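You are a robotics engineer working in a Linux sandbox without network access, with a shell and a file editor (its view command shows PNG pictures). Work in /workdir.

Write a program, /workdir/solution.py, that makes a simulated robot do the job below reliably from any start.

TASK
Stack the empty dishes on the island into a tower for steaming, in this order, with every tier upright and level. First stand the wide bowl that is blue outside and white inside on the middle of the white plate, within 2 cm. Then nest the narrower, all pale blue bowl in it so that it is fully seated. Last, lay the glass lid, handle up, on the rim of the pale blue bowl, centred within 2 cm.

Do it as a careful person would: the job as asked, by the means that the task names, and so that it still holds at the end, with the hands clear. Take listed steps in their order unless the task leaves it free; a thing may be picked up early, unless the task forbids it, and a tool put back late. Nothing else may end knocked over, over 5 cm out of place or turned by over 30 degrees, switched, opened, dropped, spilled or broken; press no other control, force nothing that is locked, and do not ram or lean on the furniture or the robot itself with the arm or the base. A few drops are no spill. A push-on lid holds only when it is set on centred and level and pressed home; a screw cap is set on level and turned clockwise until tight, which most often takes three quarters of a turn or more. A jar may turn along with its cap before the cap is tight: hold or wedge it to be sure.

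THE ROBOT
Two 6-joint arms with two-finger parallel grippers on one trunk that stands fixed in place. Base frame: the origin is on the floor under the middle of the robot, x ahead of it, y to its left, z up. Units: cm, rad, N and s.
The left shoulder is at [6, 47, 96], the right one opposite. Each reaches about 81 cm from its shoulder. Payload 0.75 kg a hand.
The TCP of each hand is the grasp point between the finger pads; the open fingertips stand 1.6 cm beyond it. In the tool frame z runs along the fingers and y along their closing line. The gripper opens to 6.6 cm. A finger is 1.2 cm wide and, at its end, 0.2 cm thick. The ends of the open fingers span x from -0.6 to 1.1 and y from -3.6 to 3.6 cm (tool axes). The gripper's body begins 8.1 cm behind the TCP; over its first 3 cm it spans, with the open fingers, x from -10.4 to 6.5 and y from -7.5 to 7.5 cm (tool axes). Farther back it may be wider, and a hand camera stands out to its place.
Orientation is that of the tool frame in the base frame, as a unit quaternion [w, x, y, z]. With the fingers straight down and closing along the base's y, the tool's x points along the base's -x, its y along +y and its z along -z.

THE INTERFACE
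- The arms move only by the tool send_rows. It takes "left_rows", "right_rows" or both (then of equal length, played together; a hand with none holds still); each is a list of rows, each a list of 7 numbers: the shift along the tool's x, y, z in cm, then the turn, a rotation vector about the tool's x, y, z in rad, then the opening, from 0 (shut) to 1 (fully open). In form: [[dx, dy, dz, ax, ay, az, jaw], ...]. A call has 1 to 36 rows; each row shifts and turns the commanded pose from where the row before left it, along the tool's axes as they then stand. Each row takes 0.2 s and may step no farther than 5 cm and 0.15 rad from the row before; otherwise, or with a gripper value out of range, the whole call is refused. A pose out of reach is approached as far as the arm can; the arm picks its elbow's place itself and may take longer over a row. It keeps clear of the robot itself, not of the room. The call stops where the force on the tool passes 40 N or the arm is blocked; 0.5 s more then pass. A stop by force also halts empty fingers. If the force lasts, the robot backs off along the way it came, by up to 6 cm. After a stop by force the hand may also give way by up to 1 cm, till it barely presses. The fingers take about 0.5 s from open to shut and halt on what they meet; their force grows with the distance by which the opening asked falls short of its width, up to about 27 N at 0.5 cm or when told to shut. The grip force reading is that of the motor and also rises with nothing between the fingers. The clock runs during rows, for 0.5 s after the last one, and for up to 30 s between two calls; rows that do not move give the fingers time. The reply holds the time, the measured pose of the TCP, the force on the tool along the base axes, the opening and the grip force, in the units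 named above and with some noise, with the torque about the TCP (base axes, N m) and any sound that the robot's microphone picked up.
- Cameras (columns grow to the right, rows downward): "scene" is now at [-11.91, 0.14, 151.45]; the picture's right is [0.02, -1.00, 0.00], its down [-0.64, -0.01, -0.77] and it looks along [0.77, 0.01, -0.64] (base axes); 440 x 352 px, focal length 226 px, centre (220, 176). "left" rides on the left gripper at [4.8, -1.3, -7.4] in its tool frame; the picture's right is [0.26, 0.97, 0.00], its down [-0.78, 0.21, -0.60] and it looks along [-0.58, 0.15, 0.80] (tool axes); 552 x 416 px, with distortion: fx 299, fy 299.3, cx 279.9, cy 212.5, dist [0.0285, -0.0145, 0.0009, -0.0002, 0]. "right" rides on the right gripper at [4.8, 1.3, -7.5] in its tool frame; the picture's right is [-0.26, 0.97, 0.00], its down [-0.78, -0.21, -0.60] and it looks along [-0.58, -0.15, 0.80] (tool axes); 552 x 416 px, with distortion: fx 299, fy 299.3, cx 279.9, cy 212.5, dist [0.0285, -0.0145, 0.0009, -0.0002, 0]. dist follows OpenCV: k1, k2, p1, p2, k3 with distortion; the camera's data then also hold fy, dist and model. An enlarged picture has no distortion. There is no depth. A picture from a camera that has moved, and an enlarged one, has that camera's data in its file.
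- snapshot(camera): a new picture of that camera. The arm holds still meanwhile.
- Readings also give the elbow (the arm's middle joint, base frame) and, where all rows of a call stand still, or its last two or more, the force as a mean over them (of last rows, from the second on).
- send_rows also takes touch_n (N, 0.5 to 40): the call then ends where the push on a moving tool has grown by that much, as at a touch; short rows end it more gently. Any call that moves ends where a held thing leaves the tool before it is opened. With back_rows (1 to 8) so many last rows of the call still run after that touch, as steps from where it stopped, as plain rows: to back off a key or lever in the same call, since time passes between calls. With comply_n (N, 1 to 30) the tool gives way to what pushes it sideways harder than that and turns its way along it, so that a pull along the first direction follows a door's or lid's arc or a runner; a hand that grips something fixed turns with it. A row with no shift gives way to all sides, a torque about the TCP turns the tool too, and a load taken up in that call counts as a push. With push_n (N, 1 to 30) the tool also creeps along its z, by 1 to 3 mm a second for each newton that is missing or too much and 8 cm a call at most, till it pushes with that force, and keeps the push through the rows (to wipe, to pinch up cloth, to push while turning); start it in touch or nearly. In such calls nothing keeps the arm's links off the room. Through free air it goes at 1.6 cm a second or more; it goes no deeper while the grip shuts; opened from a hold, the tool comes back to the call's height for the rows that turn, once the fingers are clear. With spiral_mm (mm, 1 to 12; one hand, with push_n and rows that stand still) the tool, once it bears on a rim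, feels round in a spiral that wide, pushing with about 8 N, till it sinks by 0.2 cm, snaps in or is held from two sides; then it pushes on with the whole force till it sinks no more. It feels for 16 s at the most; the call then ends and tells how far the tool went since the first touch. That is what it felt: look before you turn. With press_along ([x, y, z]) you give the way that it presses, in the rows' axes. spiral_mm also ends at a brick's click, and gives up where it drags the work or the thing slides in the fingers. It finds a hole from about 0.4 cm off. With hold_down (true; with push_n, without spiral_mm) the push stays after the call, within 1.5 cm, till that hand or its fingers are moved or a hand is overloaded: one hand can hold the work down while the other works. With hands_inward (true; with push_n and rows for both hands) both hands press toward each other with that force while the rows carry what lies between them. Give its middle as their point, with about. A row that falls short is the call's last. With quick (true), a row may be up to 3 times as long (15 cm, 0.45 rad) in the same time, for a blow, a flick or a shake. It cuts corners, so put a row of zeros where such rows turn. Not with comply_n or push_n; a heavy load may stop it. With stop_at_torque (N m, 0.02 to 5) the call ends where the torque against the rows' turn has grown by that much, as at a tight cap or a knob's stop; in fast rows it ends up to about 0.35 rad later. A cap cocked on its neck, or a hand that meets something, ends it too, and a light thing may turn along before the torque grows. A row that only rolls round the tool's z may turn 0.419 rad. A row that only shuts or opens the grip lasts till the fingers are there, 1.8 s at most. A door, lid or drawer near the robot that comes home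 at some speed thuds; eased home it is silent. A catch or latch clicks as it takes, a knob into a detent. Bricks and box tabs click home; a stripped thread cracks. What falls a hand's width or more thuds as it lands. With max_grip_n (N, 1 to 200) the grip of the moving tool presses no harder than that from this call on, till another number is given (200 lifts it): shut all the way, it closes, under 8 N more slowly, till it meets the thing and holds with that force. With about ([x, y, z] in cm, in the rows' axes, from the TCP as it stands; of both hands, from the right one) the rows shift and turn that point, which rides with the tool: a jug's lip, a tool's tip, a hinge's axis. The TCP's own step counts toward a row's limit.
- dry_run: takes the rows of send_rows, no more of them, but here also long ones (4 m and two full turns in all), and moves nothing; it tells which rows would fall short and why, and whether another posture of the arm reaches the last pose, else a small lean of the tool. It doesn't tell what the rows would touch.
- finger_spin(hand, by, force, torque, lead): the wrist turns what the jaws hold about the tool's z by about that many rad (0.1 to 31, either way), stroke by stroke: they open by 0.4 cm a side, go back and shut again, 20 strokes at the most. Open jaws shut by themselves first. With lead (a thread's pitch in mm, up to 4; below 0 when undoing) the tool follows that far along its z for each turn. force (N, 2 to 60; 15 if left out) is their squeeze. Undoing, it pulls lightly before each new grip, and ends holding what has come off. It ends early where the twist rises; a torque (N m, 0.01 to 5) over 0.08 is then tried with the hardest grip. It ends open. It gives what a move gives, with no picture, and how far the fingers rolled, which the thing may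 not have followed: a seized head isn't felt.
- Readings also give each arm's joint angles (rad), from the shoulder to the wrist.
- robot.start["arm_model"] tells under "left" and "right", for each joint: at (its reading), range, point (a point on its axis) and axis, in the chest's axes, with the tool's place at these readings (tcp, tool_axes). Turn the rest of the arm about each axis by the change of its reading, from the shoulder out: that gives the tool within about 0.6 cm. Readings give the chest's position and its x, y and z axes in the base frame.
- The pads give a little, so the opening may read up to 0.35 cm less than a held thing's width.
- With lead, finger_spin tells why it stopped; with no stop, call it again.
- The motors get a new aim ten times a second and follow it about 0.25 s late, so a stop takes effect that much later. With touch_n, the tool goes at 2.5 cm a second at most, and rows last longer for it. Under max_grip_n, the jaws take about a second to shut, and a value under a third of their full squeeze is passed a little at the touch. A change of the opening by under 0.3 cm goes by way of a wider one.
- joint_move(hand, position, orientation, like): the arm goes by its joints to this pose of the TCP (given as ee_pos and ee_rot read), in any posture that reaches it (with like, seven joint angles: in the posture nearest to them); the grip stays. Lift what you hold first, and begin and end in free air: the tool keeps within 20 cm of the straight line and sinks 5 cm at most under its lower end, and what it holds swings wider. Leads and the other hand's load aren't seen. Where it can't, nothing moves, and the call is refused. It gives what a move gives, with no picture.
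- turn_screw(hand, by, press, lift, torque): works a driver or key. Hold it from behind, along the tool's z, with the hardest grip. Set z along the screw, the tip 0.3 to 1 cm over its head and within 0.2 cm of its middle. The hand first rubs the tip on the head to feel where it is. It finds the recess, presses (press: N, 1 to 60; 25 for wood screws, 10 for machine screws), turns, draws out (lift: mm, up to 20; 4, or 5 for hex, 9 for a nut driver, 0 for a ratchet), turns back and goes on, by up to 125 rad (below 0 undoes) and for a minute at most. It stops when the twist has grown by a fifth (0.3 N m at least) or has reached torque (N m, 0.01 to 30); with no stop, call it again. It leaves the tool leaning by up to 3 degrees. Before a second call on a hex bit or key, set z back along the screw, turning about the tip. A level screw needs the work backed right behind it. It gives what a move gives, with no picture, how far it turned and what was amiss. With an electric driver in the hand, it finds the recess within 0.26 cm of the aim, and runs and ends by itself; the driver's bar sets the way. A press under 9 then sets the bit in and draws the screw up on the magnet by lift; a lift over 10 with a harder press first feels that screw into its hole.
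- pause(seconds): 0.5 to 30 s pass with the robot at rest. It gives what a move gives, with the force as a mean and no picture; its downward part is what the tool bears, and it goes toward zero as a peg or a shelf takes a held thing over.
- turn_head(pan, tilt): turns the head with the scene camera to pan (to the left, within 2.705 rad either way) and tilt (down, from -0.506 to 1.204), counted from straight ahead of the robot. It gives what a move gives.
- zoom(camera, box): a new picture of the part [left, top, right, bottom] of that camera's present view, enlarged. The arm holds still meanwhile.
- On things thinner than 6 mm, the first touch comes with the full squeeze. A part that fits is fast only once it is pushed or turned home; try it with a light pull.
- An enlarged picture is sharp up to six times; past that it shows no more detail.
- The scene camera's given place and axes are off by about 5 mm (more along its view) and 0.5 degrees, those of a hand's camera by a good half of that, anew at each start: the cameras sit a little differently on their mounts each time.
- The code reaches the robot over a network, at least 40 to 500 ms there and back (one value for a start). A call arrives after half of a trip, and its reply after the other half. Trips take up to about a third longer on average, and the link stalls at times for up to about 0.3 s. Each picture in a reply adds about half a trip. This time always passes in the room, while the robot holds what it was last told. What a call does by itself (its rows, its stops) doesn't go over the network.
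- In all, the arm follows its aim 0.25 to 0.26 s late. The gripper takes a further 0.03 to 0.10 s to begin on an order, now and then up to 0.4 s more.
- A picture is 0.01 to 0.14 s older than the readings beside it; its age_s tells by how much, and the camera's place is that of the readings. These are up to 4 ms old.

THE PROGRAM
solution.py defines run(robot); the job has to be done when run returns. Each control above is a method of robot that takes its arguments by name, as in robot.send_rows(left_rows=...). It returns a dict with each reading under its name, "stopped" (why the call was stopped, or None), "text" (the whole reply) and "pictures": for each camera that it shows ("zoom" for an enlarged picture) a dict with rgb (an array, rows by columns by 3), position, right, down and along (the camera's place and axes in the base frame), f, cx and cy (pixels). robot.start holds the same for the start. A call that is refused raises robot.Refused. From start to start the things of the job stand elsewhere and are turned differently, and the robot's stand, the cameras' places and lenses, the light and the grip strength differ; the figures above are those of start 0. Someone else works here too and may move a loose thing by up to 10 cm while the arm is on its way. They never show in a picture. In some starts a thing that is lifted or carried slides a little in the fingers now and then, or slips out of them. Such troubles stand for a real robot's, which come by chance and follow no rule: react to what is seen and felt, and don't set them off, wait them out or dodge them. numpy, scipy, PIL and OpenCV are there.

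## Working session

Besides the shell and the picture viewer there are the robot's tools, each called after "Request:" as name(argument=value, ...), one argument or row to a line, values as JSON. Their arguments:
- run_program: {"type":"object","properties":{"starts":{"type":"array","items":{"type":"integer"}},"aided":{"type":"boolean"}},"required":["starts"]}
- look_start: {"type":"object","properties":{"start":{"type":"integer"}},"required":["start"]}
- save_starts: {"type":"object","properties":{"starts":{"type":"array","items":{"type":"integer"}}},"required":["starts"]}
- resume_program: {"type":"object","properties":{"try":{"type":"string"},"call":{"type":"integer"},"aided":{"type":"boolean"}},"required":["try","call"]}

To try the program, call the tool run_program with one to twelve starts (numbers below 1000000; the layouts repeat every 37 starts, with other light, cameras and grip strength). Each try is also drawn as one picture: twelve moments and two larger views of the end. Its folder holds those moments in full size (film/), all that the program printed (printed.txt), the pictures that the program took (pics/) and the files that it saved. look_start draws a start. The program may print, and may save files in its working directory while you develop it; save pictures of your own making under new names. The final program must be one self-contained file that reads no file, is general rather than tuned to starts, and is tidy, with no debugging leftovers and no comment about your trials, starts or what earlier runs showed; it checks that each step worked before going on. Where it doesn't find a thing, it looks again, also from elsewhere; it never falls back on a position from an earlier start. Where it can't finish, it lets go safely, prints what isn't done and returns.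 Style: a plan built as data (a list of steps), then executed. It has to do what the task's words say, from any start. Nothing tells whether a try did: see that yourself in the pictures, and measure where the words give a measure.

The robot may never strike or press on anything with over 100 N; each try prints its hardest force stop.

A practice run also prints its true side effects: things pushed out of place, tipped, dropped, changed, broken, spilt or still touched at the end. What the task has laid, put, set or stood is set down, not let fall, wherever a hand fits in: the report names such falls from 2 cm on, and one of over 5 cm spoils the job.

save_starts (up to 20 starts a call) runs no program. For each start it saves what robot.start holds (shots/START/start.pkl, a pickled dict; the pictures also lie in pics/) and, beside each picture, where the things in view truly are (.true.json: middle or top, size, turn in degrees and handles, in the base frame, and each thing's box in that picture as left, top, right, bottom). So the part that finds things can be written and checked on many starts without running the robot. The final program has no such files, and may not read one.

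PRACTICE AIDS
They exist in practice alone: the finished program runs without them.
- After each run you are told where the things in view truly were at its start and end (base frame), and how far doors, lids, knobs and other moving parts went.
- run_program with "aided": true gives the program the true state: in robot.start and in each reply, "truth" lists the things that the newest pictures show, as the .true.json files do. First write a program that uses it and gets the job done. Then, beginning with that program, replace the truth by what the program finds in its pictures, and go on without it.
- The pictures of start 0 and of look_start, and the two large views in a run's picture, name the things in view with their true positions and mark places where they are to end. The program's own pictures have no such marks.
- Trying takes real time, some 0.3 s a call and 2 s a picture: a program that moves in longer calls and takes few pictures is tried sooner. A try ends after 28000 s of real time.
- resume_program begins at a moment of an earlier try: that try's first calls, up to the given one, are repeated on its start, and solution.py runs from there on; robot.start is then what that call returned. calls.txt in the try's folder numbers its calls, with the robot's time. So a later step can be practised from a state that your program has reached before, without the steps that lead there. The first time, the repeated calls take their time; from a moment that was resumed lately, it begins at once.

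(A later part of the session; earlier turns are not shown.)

Request:
run_program(
  starts=[4],
  aided=true,
)

```text
start 4: the program ran to its end; ended at 6 s after 10 calls; force stops 0; side effects: none; picture: runs/004_start4/film.png
truly, at the start (base frame, cm): cereal bowl middle [32.0, -19.0, 94.8], turned -172.0 degrees; side plate middle [43.5, 5.0, 92.4], turned -90.0 degrees; pale blue serving bowl middle [36.5, 25.0, 95.6], turned -90.0 degrees; spare bowl top [32.0, -19.0, 92.2], turned -172.0 degrees; saucepan lid middle [52.5, -15.0, 94.3], turned -90.0 degrees; vent key middle [33.1, -45.2, 92.0], slid to -0.0 (shut 0.0, open 0.2)
truly, at the end (base frame, cm): cereal bowl middle [32.0, -19.0, 94.8], turned -172.0 degrees; side plate middle [43.5, 5.0, 92.4], turned -90.0 degrees; pale blue serving bowl middle [36.5, 25.0, 95.6], turned -90.0 degrees; spare bowl top [32.0, -19.0, 92.2], turned -172.0 degrees; saucepan lid middle [52.5, -15.0, 94.3], turned -90.0 degrees; vent key middle [33.1, -45.2, 92.0], slid to -0.0 (shut 0.0, open 0.2); near burner grate middle [46.8, -72.1, 94.1], turned -90.0 degrees; skillet middle [43.3, -72.4, 100.5], turned 100.0 degrees
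truly, parts that move: vent key slides from 0 (shut) to 2 (open) mm: -0 at the start, -0 to -0 on the way, -0 at the end
force: [-3.7, 0.2, -10.5]
right_moment: [-0.1, -0.33, -0.08]
right_width: 6.59
right_grasp_force: 0.0
right_joint angles: [-0.016, -0.276, 0.0, 1.393, 0.016, 2.037, -0.01]
right_elbow: [3.8, -47.12, 126.49]
left joints allow a turn about the tool's z of: [2.967, -2.967]
right joints allow a turn about the tool's z of: [2.967, -2.967]
chest position: [-0.0, 0.01, 96.0]
chest axes: [[1.0, 0.0, 0.0], [0.0, 1.0, 0.0], [0.0, 0.0, 1.0]]
head pan, tilt: [0.108, 0.787]
dict_keys(['stopped', 'text', 't', 'left_ee_pos', 'left_ee_rot', 'left_ft_force', 'left_moment', 'left_width', 'left_grasp_force', 'left_joint angles', 'left_elbow', 'right_ee_pos', 'right_ee_rot', 'right_ft_force', 'right_moment', 'right_width', 'right_grasp_force', 'right_joint angles', 'right_elbow', "left joints allow a turn about the tool's z of", "right joints allow a turn about the tool's z of", 'chest position', 'chest axes', 'head pan, tilt', 'truth', 'pictures']) dict_keys([])
3.8 [30.15, 47.34, 119.43] [30.31, -47.24, 119.68]
4.5 [30.15, 47.35, 119.45] [30.31, -47.24, 119.7]
5.3 [30.15, 47.35, 119.47] [30.31, -47.25, 119.71]
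dict_keys(['stopped', 'text', 'taken', 'truth', 'pictures']) taken
{'position': array([-12.38,   0.9 , 150.64]), 'right': array([ 0.1082, -0.9941,  0.    ]), 'down': array([-0.7044, -0.0766, -0.7057]), 'along': array([ 0.7016,  0.0763, -0.7085]), 'f': 1153.5, 'cx': -188.7, 'cy': 11.9, 'age_s': 0.03, 'rgb': (352, 440, 3)} [288.69177828 203.01723022] None
{'position': array([-12.38,   0.9 , 150.64]), 'right': array([ 0.1082, -0.9941,  0.    ]), 'down': array([-0.7044, -0.0766, -0.7057]), 'along': array([ 0.7016,  0.0763, -0.7085]), 'f': 1153.5, 'cx': 193.2, 'cy': 155.1, 'age_s': 0.02, 'rgb': (352, 440, 3)} [224.71494744 179.40754895] None
{'position': array([-12.38,   0.9 , 150.64]), 'right': array([ 0.1082, -0.9941,  0.    ]), 'down': array([-0.7044, -0.0766, -0.7057]), 'along': array([ 0.7016,  0.0763, -0.7085]), 'f': 1153.5, 'cx': 509.4, 'cy': 137.2, 'age_s': 0.02, 'rgb': (352, 440, 3)} [171.96631926 182.59848011] None
{'position': array([-12.38,   0.9 , 150.64]), 'right': array([ 0.1082, -0.9941,  0.    ]), 'down': array([-0.7044, -0.0766, -0.7057]), 'along': array([ 0.7016,  0.0763, -0.7085]), 'f': 1153.5, 'cx': -93.2, 'cy': 238.6, 'age_s': 0.043, 'rgb': (352, 440, 3)} [272.38804078 165.15712293] None
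right hand would fall short: row 1 (row 1: joint 5 at its end (1 is at the shoulder); short by 24.7 cm and 0.0 rad; no clear posture reaches the last pose from here)
```

```bash
cd /workdir; ls -R runs/004_start4 | head -60; cat runs/004_start4/calls.txt | cut -c1-200; head -5 runs/004_start4/printed.txt | cut -c1-900; python3 -c "
import pickle,numpy as np,cv2
z=pickle.load(open('runs/004_start4/zooms.pkl','rb'))
ims=[cv2.resize(p['rgb'],None,fx=1.8,fy=1.8,interpolation=cv2.INTER_CUBIC) for p in z.values()]
cv2.imwrite('pics/z.png',np.vstack([np.hstack(ims[:2]),np.hstack(ims[2:])])[...,::-1])
"
```

```text
runs/004_start4:
calls.txt
film
film.png
pics
printed.txt
solution.py
zooms.pkl

runs/004_start4/film:
00_0s.png
01_0s.png
02_5s.png
03_5s.png
04_5s.png
05_5s.png
06_5s.png
07_5s.png
08_5s.png
09_5s.png
10_6s.png
11_6s.png

runs/004_start4/pics:
000_left.json
000_left.png
000_right.json
000_right.png
000_scene.json
000_scene.png
006_scene.json
006_scene.png
007_zoom.json
007_zoom.png
008_zoom.json
008_zoom.png
009_zoom.json
009_zoom.png
010_zoom.json
010_zoom.png
1 3.0 s send_rows
2 3.8 s send_rows
3 4.5 s send_rows
4 5.3 s send_rows
5 5.3 s snapshot
6 5.4 s zoom
7 5.5 s zoom
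8 5.6 s zoom
9 5.7 s zoom
10 5.8 s dry_run
['stopped', 'text', 't', 'left_ee_pos', 'left_ee_rot', 'left_ft_force', 'left_moment', 'left_width', 'left_grasp_force', 'left_joint angles', 'left_elbow', 'right_ee_pos', 'right_ee_rot', 'right_ft_force', 'right_moment', 'right_width', 'right_grasp_force', 'right_joint angles', 'right_elbow', 'chest position', 'chest axes', 'head pan, tilt', 'truth', 'pictures', 'arm_model'] ['Refused', 'start']
t: 3.0
left_ee_pos: [30.15, 47.2, 119.37]
left_ee_rot: [-0.011, 0.0, 1.0, -0.005]
left_ft_force: [-3.1, -1.0, -11.9]
```

View /workdir/pics/z.png

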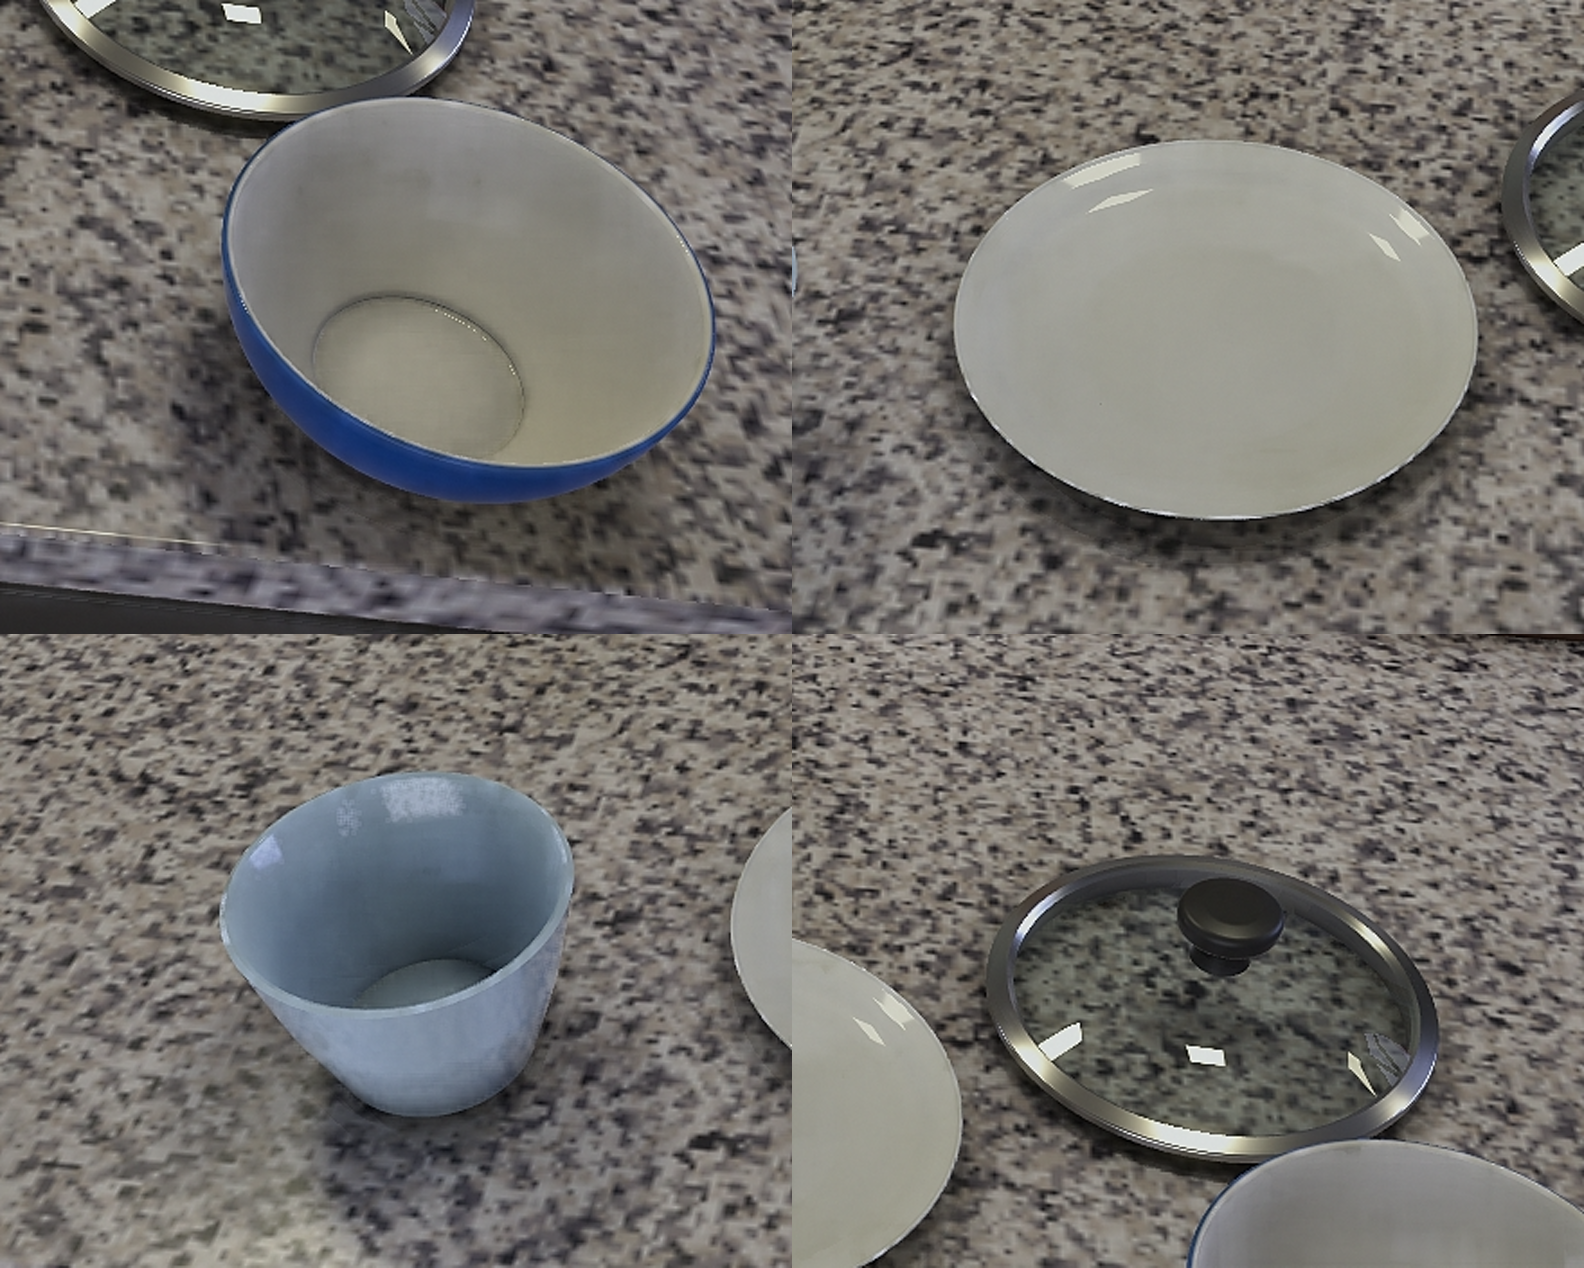

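View /workdir/runs/004_start4/film.png

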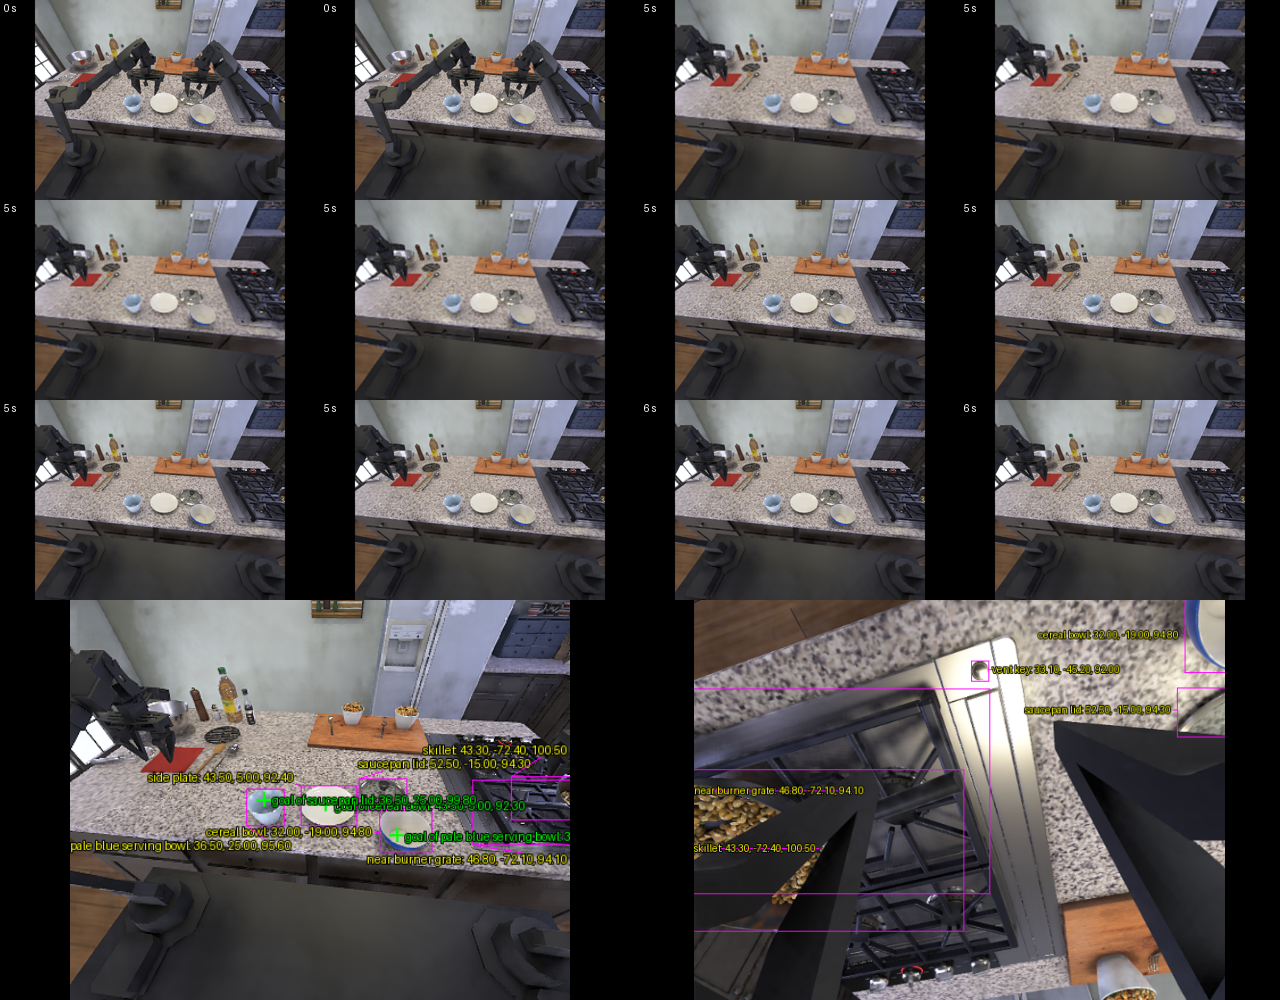

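```bash
mkdir -p /workdir/dev; cd /workdir/dev; cat > base.py <<'EOF'
import numpy as np, pickle, cv2
from scipy.spatial.transform import Rotation as Rot
np.set_printoptions(precision=2, suppress=True, linewidth=160)
UP = np.array([0, 0, 1.])
DOWN_R = np.array([[-1,0,0],[0,1,0],[0,0,-1.]])
SH = {'left': np.array([6,47,96.]), 'right': np.array([6,-47,96.])}
NAMES = {'plate':'side plate','wide':'cereal bowl','pale':'pale blue serving bowl','lid':'saucepan lid'}
def unit(v): return np.asarray(v,float)/np.linalg.norm(v)
def rot(v): return Rot.from_rotvec(v).as_matrix()
def rvec(R): return Rot.from_matrix(R).as_rotvec()
def heading(a): return np.array([np.cos(a), np.sin(a), 0])
def frame(y, z):
    z = unit(z); y = unit(y - z*(y@z)); return np.column_stack([np.cross(y,z), y, z])
def proj(pic, P):
    d = np.asarray(P,float) - pic['position']
    z = d@pic['along']
    return np.stack([pic['cx'] + pic['f']*(d@pic['right'])/z, pic['cy'] + pic['f']*(d@pic['down'])/z],-1)
def ik(h, p, R):
    W = p - 20*R[:,2] - SH[h]
    a = np.arctan2(W[1], W[0]); r = np.hypot(W[0], W[1]); d = np.linalg.norm(W)
    dd = min(d, 60.58)
    e = np.arctan2(W[2], r)
    fe = e - np.arccos((30**2 + dd*dd - 30.59**2)/(2*30*dd))
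    f = np.cos(fe)*heading(a) + np.sin(fe)*UP
    side = np.cross(UP, heading(a))
    q5 = np.arccos(np.clip(f@R[:,2], -1, 1))
    ax = unit(np.cross(f, R[:,2]))
    q4 = np.arctan2(np.cross(side, ax)@f, side@ax)
    q6 = np.arctan2(np.cross(ax, R[:,1])@R[:,2], ax@R[:,1])
    return d, q4, q5, q6
class Bot:
    def __init__(s, robot):
        s.robot = robot; s.r = dict(robot.start); s.jaw = {'left':1.,'right':1.}; s.log = []
        s.scene = robot.start['pictures'].get('scene'); s.T = {}; s.note(robot.start)
    def note(s, r):
        for t in r.get('truth', []) or []:
            if 'centre' in t: s.T[t['name']] = t
        if 'left_ee_pos' in r: s.r = r
        if 'scene' in r.get('pictures', {}): s.scene = r['pictures']['scene']
        return r
    def true(s, k): return np.array(s.T[NAMES[k]]['centre'], float)
    def pose(s, h):
        q = s.r[h+'_ee_rot']
        return np.array(s.r[h+'_ee_pos'], float), Rot.from_quat([q[1], q[2], q[3], q[0]]).as_matrix()
    def rows(s, h, p1, R1, step=3.0, turn=0.1, n=None):
        p0, R0 = s.pose(h)
        rv = rvec(R0.T @ R1)
        n = n or int(max(1, np.ceil(np.linalg.norm(p1-p0)/step), np.ceil(np.linalg.norm(rv)/turn)))
        rows = []; R = R0
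        for i in range(n):
            rows.append([float(x) for x in [*(R.T @ (p1-p0)/n), *(rv/n), s.jaw[h]]])
            R = R @ rot(rv/n)
        return rows
    def send(s, h, rows, **kw):
        for i in range(0, len(rows), 36):
            r = s.note(s.robot.send_rows(**{h+'_rows': rows[i:i+36]}, **kw))
            if r['stopped']:
                print('STOP', r['stopped']); break
        return r
    def move(s, h, p, R, fix=1, step=3.0, **kw):
        p = np.asarray(p, float)
        r = s.send(h, s.rows(h, p, R, step), **kw)
        for i in range(fix):
            if r['stopped']: break
            r = s.send(h, s.rows(h, p, R, step), **kw)
        return r
    def err(s, h, p, R):
        p0, R0 = s.pose(h); return p0-p, np.degrees(rvec(R0 @ R.T))
    def grip(s, h, jaw, n=1, **kw):
        s.jaw[h] = float(jaw); return s.send(h, [[0,0,0,0,0,0,float(jaw)]]*n, **kw)
    def park(s):
        L = s.rows('left', np.array([30,47,120.]), DOWN_R, n=14); R = s.rows('right', np.array([30,-47,120.]), DOWN_R, n=14)
        return s.note(s.robot.send_rows(left_rows=L, right_rows=R))
    def keep(s, tag, pic):
        s.log.append(dict(tag=tag, pic=pic, T=dict(s.T), r={k:v for k,v in s.r.items() if k not in ('pictures','text','truth','arm_model')})); return pic
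    def snap(s, cam, tag=''):
        return s.keep(tag, s.note(s.robot.snapshot(camera=cam))['pictures'][cam])
    def zoom(s, P, half=13, tag='', cam='scene', pic=None):
        pic = pic or s.scene
        u = proj(pic, P); H, W = pic['rgb'].shape[:2]
        w = max(W/12, half*pic['f']/((np.asarray(P)-pic['position'])@pic['along'])); hh = w*H/W
        u = np.clip(u, [w,hh], [W-w,H-hh])
        z = s.note(s.robot.zoom(camera=cam, box=[float(u[0]-w), float(u[1]-hh), float(u[0]+w), float(u[1]+hh)]))
        return s.keep(tag, z['pictures']['zoom'])
    def save(s): pickle.dump(s.log, open('log.pkl','wb'))
    def tell(s, tag=''):
        print(tag, ' '.join(f"{k}{s.T[n]['centre']}t{s.T[n].get('tilt')}" for k,n in NAMES.items() if n in s.T).replace(', ',','))
EOF
cat > e1.py <<'EOF'
def run(robot):
    b = Bot(robot); b.park(); b.snap('scene')
    for k, h in [('wide','right'),('pale','left'),('lid','right'),('plate','left')]:
        c = b.true(k)
        u = unit((c - SH[h])*[1,1,0])
        for tilt, dist, el in [(0, 22, 70), (25, 22, 40), (50, 24, 18)]:
            t = np.radians(tilt); e = np.radians(el)
            R = frame(np.cross(UP,u), np.sin(t)*u - np.cos(t)*UP)
            cam = c - dist*np.cos(e)*u + dist*np.sin(e)*UP
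            p = cam - R@np.array([4.8,0,-7.4])
            p[2] = max(p[2], 103 if k in ('lid','plate') else 99)
            if ik(h,p,R)[2] > 2.17: p[2] -= 2
            b.move(h, p, R, fix=0); e0 = b.err(h,p,R)
            b.move(h, p, R, fix=0); e1 = b.err(h,p,R)
            b.move(h, p, R, fix=0); e2 = b.err(h,p,R)
            print(k, tilt, p, e0, e1, e2, np.array(ik(h,*b.pose(h))), b.r[h+'_joint angles'][4:], b.r[h+'_ft_force'])
            pic = b.snap(h, f'{k}{tilt}')
            b.zoom(c, 12, f'{k}{tilt}z', cam=h, pic=pic)
        p, R = b.pose(h); b.move(h, p+[0,0,12], R, fix=0)
        b.park()
    b.save()
EOF
cat base.py e1.py > ../solution.py
```

```text
(no output)
```

Request:
run_program(
  starts=[11],
  aided=true,
)

```text
start 11: the program ran to its end; ended at 74 s after 70 calls; force stops 0; side effects: none; picture: runs/005_start11/film.png
truly, at the start (base frame, cm): cereal bowl middle [40.3, -17.8, 94.8], turned 33.0 degrees; side plate middle [55.0, 8.5, 92.4], turned -90.0 degrees; pale blue serving bowl middle [48.0, 28.5, 95.6], turned -90.0 degrees; spare bowl top [40.3, -17.8, 92.2], turned 33.0 degrees; saucepan lid middle [64.0, -11.5, 94.3], turned -90.0 degrees; skillet middle [48.3, -57.4, 100.5], turned 100.0 degrees; vent key middle [38.1, -30.2, 92.0], slid to -0.0 (shut 0.0, open 0.2); near burner grate middle [51.8, -57.1, 94.1], turned -90.0 degrees
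truly, at the end (base frame, cm): cereal bowl middle [40.3, -17.8, 94.8], turned 33.0 degrees; side plate middle [55.0, 8.5, 92.4], turned -90.0 degrees; pale blue serving bowl middle [48.0, 28.5, 95.6], turned -90.0 degrees; spare bowl top [40.3, -17.8, 92.2], turned 33.0 degrees; saucepan lid middle [64.0, -11.5, 94.3], turned -90.0 degrees; skillet middle [48.3, -57.4, 100.5], turned 100.0 degrees; vent key middle [38.1, -30.2, 92.0], slid to -0.0 (shut 0.0, open 0.2); near burner grate middle [51.8, -57.1, 94.1], turned -90.0 degrees
truly, parts that move: vent key slides from 0 (shut) to 2 (open) mm: -0 at the start, -0 to -0 on the way, -0 at the end; island spoon drawer slides from 0 (shut) to 360 (open) mm: 0 at the start, 0 to 0 on the way, 0 at the end; island utensil drawer slides from 0 (shut) to 360 (open) mm: 0 at the start, 0 to 0 on the way, 0 at the end; downdraft vent slides from 0 (shut) to 200 (open) mm: -0 at the start, -0 to -0 on the way, -0 at the end
29.6  108.87] (array([-0.26,  0.14,  0.22]), array([0.86, 0.17, 0.23])) (array([ 0.03, -0.18, -0.01]), array([ 0.22, -0.05, -0.13])) (array([ 0.15, -0.08, -0.02]), array([ 0.09, -0.14,  0.01])) [54.36  0.    1.76 -0.  ] [-0.002, 1.756, -0.002] [-6.9, 2.8, -1.5]
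pale 25 [ 39.42  32.28 105.06] (array([ 0.28, -0.12, -0.7 ]), array([ 0.08,  1.15, -0.04])) (array([-0.04,  0.06, -0.03]), array([-0.4 , -0.18, -0.18])) (array([-0.1 ,  0.11, -0.05]), array([ 0.06, -0.27, -0.19])) [38.87  0.    1.02  0.01] [-0.003, 1.018, -0.003] [1.7, -0.7, -4.3]
pale 50 [ 35.12  34.17 101.94] (array([ 0.11, -0.11,  0.22]), array([ 0.22, -0.09,  0.32])) (array([-0.01, -0.1 ,  0.  ]), array([ 0.22, -0.09,  0.07])) (array([-0.08, -0.02,  0.01]), array([-0.3 , -0.03, -0.19])) [24.92 -0.02  0.38  0.02] [0.023, 0.377, -0.023] [9.1, -5.6, -2.2]
lid 0 [ 61.68 -12.92 107.57] (array([-11.37, -12.67,   3.89]), array([ -0.24,  -0.42, -12.13])) (array([-11.35, -12.63,   3.77]), array([ -0.27,  -0.31, -11.77])) (array([-11.36, -12.61,   3.73]), array([ -0.38,  -0.35, -11.77])) [60.56 -0.01  2.16  0.1 ] [-0.01, 2.185, 0.103] [0.2, -0.1, 0.9]
lid 25 [ 56.   -16.39 103.76] (array([-0.08,  0.03, -2.21]), array([-1.48,  2.55, -0.24])) (array([-0.08,  0.12, -0.16]), array([-0.  ,  0.02,  0.17])) (array([-0.08,  0.09,  0.01]), array([ 0.14, -0.17,  0.28])) [56.37  0.    1.23 -0.  ] [0.0, 1.23, -0.003] [13.0, 8.2, -0.7]
lid 50 [ 52.   -18.85 103.  ] (array([ 0.02, -0.01,  0.6 ]), array([ 0.18, -0.36, -0.06])) (array([ 0.  , -0.05,  0.42]), array([ 0.23, -0.72,  0.03])) (array([-0.05, -0.02,  0.36]), array([ 0.28, -0.34, -0.02])) [43.39  0.    0.39 -0.  ] [0.005, 0.391, -0.005] [4.0, 3.3, -1.1]
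plate 0 [ 52.86  10.18 105.67] (array([-4.85,  7.89,  2.28]), array([0.51, 0.43, 8.36])) (array([-4.69,  7.78,  2.27]), array([0.51, 0.43, 8.14])) (array([-4.61,  7.71,  2.34]), array([0.18, 0.18, 8.03])) [60.55  0.    2.1  -0.08] [-0.002, 2.11, 0.079] [-2.3, 2.8, 1.7]
plate 25 [ 47.63  14.29 103.  ] (array([ 0.04, -0.19, -1.88]), array([ 1.71,  2.07, -0.14])) (array([-0.09, -0.14, -0.01]), array([-0.2 , -0.38, -0.37])) (array([-0.18,  0.08, -0.06]), array([ 0.16,  0.14, -0.08])) [50.97  0.    1.08  0.  ] [0.0, 1.075, 0.0] [-1.4, -0.5, -7.8]
plate 50 [ 43.94  17.19 103.  ] (array([ 0.18, -0.05,  0.52]), array([-0.43, -0.16,  0.26])) (array([0.02, 0.01, 0.13]), array([-0.1 , -0.44, -0.06])) (array([0.  , 0.02, 0.12]), array([-0.16, -0.31, -0.12])) [38.39 -0.01  0.34  0.01] [0.007, 0.339, -0.01] [11.0, -8.0, -0.3]
```

```bash
cd /workdir; python3 -c "
import pickle,numpy as np,cv2
L=pickle.load(open('runs/005_start11/log.pkl','rb'))
ims=[e['pic']['rgb'] for e in L if e['tag'].endswith('z')]
print([i.shape for i in ims])
ims=[cv2.resize(i,(552,416)) for i in ims]
cv2.imwrite('pics/z.png',np.vstack([np.hstack(ims[i*3:i*3+3]) for i in range(4)])[...,::-1])
"
```

```text
[(417, 552, 3), (417, 552, 3), (417, 552, 3), (417, 552, 3), (417, 552, 3), (417, 552, 3), (417, 552, 3), (417, 552, 3), (417, 552, 3), (417, 552, 3), (417, 552, 3), (417, 552, 3)]
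```

View /workdir/pics/z.png

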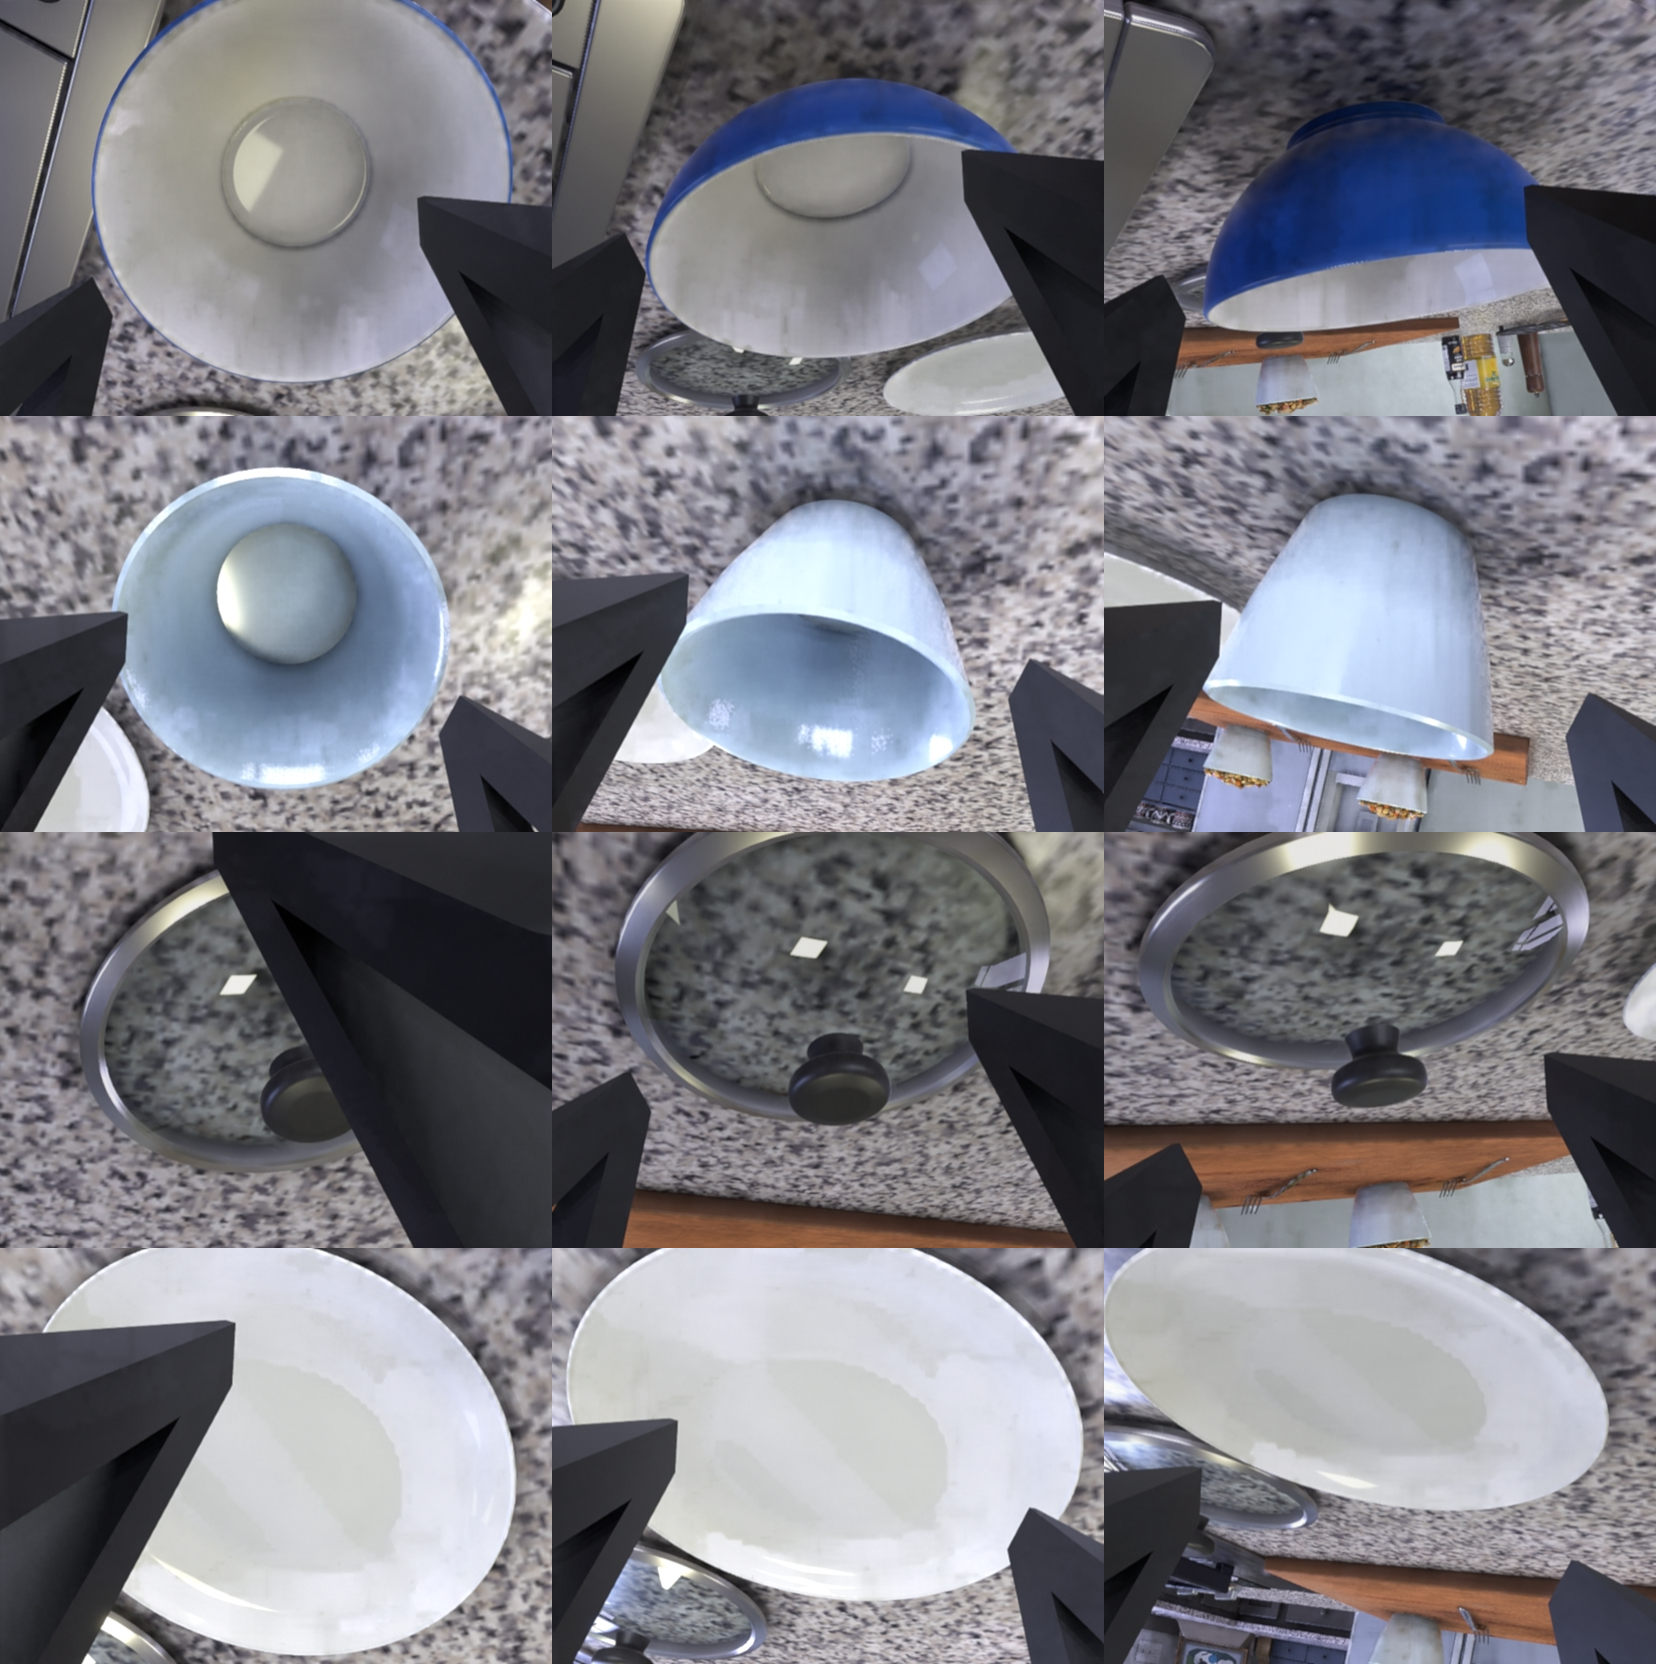

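```bash
cd /workdir/dev; cat > reach.py <<'EOF'
from base import *
import json
for s in range(37):
    T={}
    for c in ['scene','left','right']:
        for t in json.load(open(f'../shots/{s}/pics/000_{c}.true.json'))['things']: T[t['name']]=t
    print(s, ' '.join(f"{k} L{np.linalg.norm((np.array(T[n]['centre'])-SH['left'])[:2]):.0f} R{np.linalg.norm((np.array(T[n]['centre'])-SH['right'])[:2]):.0f} |" for k,n in NAMES.items()), end='\n' if s%2 else '   ##   ')
EOF
python3 reach.py
cat > e2.py <<'EOF'
GEO = {'wide': dict(R=7.3, H=6.8, beta=20, depth=1.5), 'pale': dict(R=5.8, H=8.3, beta=15, depth=1.0)}
def grasp(k, foot, a, phi, s):
    if k == 'lid':
        u = heading(a); z = -np.sin(phi)*u - np.cos(phi)*UP
        return foot + 5.1*UP, frame(np.cross(u, UP)*s, z)
    g = GEO[k]; u = heading(a); be = np.radians(g['beta'])
    w = -np.sin(be)*u - np.cos(be)*UP; n = np.cos(be)*u - np.sin(be)*UP; t = np.cross(UP, u)
    return foot + g['R']*u + g['H']*UP + g['depth']*w, frame(s*n, np.cos(phi)*w + np.sin(phi)*t)
def cost(h, p, R, lift):
    c = 0
    for dz in (0, lift):
        d, q4, q5, q6 = ik(h, p + dz*UP, R)
        if d > 60 or q5 > 2.1 or abs(q6) > 2.6 or abs(q4) > 1.9: return 1e3 + d
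        c += 0.1*max(0, d-56) + 0.1*abs(q6) + 0.1*abs(q4) + 2*max(0, 0.35-q5)
    return c
def plan(k, A, B, liftA, liftB, hands=('left','right')):
    best = []
    for h in hands:
        for phi in (np.radians(range(0,71,5)) if k=='lid' else np.radians(range(-55,56,5))):
            for s in (1,-1):
                al = np.radians(range(0,360,10))
                ca = [cost(h, *grasp(k,A,a,phi,s), liftA) for a in al]
                cb = [cost(h, *grasp(k,B,a,phi,s), liftB) for a in al]
                best.append((min(ca)+min(cb)+2*abs(phi), h, phi, s, al[np.argmin(ca)], al[np.argmin(cb)]))
    return min(best)
def foot(b, k):
    c = b.true(k); return np.array([c[0], c[1], b.T[NAMES[k]]['foot_top_z'][0]])
def look(b, h, k, tag):
    b.snap('scene', tag); b.zoom(b.true(k), 16, tag+'_z'); b.snap(h, tag+'_h'); b.tell(tag)
    print('   ', b.r['t'], b.pose(h)[0], b.r[h+'_width'], b.r[h+'_grasp_force'], b.r[h+'_ft_force'])
def run(robot):
    b = Bot(robot); b.park(); b.snap('scene')
    for k, base, dz, liftA, liftB in [('wide','plate',0.9,4,3), ('pale','wide',0.8,10,8), ('lid','pale',8.3,13,3)]:
        b.snap('scene')
        A = foot(b,k); B = foot(b,base) + dz*UP
        c, h, phi, s, aA, aB = plan(k, A, B, liftA, liftB)
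        print('PLAN', k, round(c,2), h, np.degrees([phi, aA, aB]), s)
        p, R = grasp(k, A, aA, phi, s)
        b.jaw[h] = 1.0 if k == 'lid' else 0.7
        b.move(h, p - 6*R[:,2] + 6*UP, R, fix=0)
        b.move(h, p - 6*R[:,2], R)
        look(b, h, k, k+'_pre')
        b.move(h, p, R, step=1.5)
        look(b, h, k, k+'_at')
        b.grip(h, 0, 3)
        look(b, h, k, k+'_shut')
        b.move(h, p + liftA*UP, R, step=1.5)
        look(b, h, k, k+'_lift')
        p2, R2 = grasp(k, B, aB, phi, s)
        b.move(h, p2 + liftB*UP, R2, step=2)
        look(b, h, k, k+'_hover')
        p2[:2] += (B - b.true(k))[:2]
        b.move(h, p2 + 2*UP, R2, step=1)
        look(b, h, k, k+'_low')
        for i in range(12):
            r = b.send(h, [[*map(float, R2.T@(-0.3*UP)), 0,0,0, 0]]*1)
            b.snap('scene')
            print('   dn', i, np.round(b.pose(h)[0]-p2,2), r[h+'_ft_force'], b.true(k), b.T[NAMES[k]]['tilt'])
        look(b, h, k, k+'_down')
        b.grip(h, 1.0 if k == 'lid' else 0.35, 3)
        look(b, h, k, k+'_open')
        p3, R3 = b.pose(h)
        b.move(h, p3 - 6*R3[:,2], R3, fix=0, step=1.5)
        b.move(h, p3 - 9*R3[:,2] + 4*UP, R3, fix=0)
        b.park()
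        look(b, h, k, k+'_end')
    b.save()
    print(' '*2000)
EOF
cat base.py e2.py > ../solution.py
```

```text
0 plate L73 R79 | wide L83 R49 | pale L57 R87 | lid L93 R73 |   ##   1 plate L71 R84 | wide L74 R53 | pale L50 R89 | lid L86 R72 |
2 plate L60 R67 | wide L68 R47 | pale L42 R80 | lid L88 R63 |   ##   3 plate L51 R74 | wide L70 R44 | pale L35 R88 | lid L80 R69 |
4 plate L56 R64 | wide L71 R38 | pale L38 R78 | lid L78 R56 |   ##   5 plate L53 R68 | wide L72 R40 | pale L35 R83 | lid L83 R61 |
6 plate L73 R63 | wide L87 R32 | pale L51 R69 | lid L98 R60 |   ##   7 plate L56 R64 | wide L71 R38 | pale L37 R78 | lid L85 R62 |
8 plate L63 R82 | wide L67 R45 | pale L38 R93 | lid L79 R65 |   ##   9 plate L61 R69 | wide L70 R42 | pale L43 R81 | lid L81 R58 |
10 plate L63 R70 | wide L68 R42 | pale L46 R82 | lid L92 R65 |   ##   11 plate L62 R74 | wide L73 R45 | pale L46 R86 | lid L82 R68 |
12 plate L67 R62 | wide L83 R40 | pale L48 R73 | lid L98 R59 |   ##   13 plate L63 R73 | wide L69 R53 | pale L46 R85 | lid L95 R65 |
14 plate L51 R80 | wide L58 R54 | pale L38 R95 | lid L70 R69 |   ##   15 plate L61 R77 | wide L75 R42 | pale L46 R88 | lid L90 R65 |
16 plate L63 R73 | wide L72 R44 | pale L47 R85 | lid L84 R67 |   ##   17 plate L73 R50 | wide L95 R25 | pale L52 R61 | lid L103 R60 |
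18 plate L60 R69 | wide L71 R42 | pale L43 R82 | lid L86 R67 |   ##   19 plate L69 R66 | wide L81 R39 | pale L48 R74 | lid L94 R60 |
20 plate L71 R60 | wide L83 R29 | pale L51 R69 | lid L100 R64 |   ##   21 plate L71 R82 | wide L76 R52 | pale L51 R88 | lid L90 R70 |
22 plate L72 R58 | wide L89 R31 | pale L52 R68 | lid L99 R57 |   ##   23 plate L64 R87 | wide L60 R55 | pale L38 R92 | lid L72 R69 |
24 plate L65 R89 | wide L57 R58 | pale L38 R93 | lid L80 R66 |   ##   25 plate L67 R62 | wide L76 R40 | pale L48 R74 | lid L97 R58 |
26 plate L74 R77 | wide L80 R55 | pale L57 R87 | lid L93 R74 |   ##   27 plate L76 R61 | wide L89 R37 | pale L53 R67 | lid L102 R59 |
28 plate L66 R58 | wide L86 R32 | pale L46 R71 | lid L95 R55 |   ##   29 plate L65 R74 | wide L69 R46 | pale L39 R79 | lid L86 R59 |
30 plate L62 R80 | wide L63 R49 | pale L45 R89 | lid L82 R69 |   ##   31 plate L61 R68 | wide L73 R42 | pale L43 R81 | lid L81 R62 |
32 plate L58 R79 | wide L56 R54 | pale L39 R89 | lid L84 R69 |   ##   33 plate L68 R61 | wide L77 R41 | pale L49 R72 | lid L97 R61 |
34 plate L63 R70 | wide L70 R50 | pale L46 R82 | lid L92 R67 |   ##   35 plate L60 R73 | wide L67 R41 | pale L41 R84 | lid L83 R63 |
36 plate L67 R80 | wide L71 R55 | pale L52 R91 | lid L95 R71 |   ##   
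```

Request:
run_program(
  starts=[4],
  aided=true,
)

```text
start 4: the program ran to its end; ended at 121 s after 206 calls; force stops 0; side effects: none; picture: runs/006_start4/film.png
truly, at the start (base frame, cm): cereal bowl middle [32.0, -19.0, 94.8], turned -172.0 degrees; side plate middle [43.5, 5.0, 92.4], turned -90.0 degrees; pale blue serving bowl middle [36.5, 25.0, 95.6], turned -90.0 degrees; spare bowl top [32.0, -19.0, 92.2], turned -172.0 degrees; saucepan lid middle [52.5, -15.0, 94.3], turned -90.0 degrees; vent key middle [33.1, -45.2, 92.0], slid to -0.0 (shut 0.0, open 0.2)
truly, at the end (base frame, cm): cereal bowl middle [43.0, 5.2, 95.4], turned 147.0 degrees; side plate middle [43.5, 5.0, 92.4], turned -90.0 degrees; pale blue serving bowl middle [43.0, 5.1, 97.0], turned -158.0 degrees; saucepan lid middle [43.3, 4.9, 104.1], turned -71.0 degrees; vent key middle [33.1, -45.2, 92.0], slid to -0.0 (shut 0.0, open 0.2); near burner grate middle [46.8, -72.1, 94.1], turned -90.0 degrees; skillet middle [43.3, -72.4, 100.5], turned 100.0 degrees
truly, parts that move: vent key slides from 0 (shut) to 2 (open) mm: -0 at the start, -0 to -0 on the way, -0 at the end; island spoon drawer slides from 0 (shut) to 360 (open) mm: 0 at the start, 0 to 0 on the way, 0 at the end; downdraft vent slides from 0 (shut) to 200 (open) mm: -0 at the start, -0 to -0 on the way, -0 at the end; island utensil drawer slides from 0 (shut) to 360 (open) mm: 0 at the start, 0 to 0 on the way, 0 at the end
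4.8] [ 43.3   4.9 104.1] 0
lid_down plate[43.5,5.0,92.4]t0 wide[43.0,5.2,95.4]t0 pale[43.1,5.2,97.0]t0 lid[43.3,4.9,104.1]t0
    111.8 [ 43.54   4.86 106.16] 3.72 33.0 [10.0, 13.9, 14.8]
lid_open plate[43.5,5.0,92.4]t0 wide[43.0,5.2,95.4]t0 pale[43.1,5.2,97.0]t0 lid[43.3,4.9,104.1]t0
    114.3 [ 43.49   4.88 106.15] 6.6 0.1 [0.6, 2.4, 1.0]
lid_end plate[43.5,5.0,92.4]t0 wide[43.0,5.2,95.4]t0 pale[43.0,5.1,97.0]t0 lid[43.3,4.9,104.1]t0
    120.8 [ 29.48 -47.6  120.21] 6.6 0.0 [-6.7, 0.5, -11.5]
```

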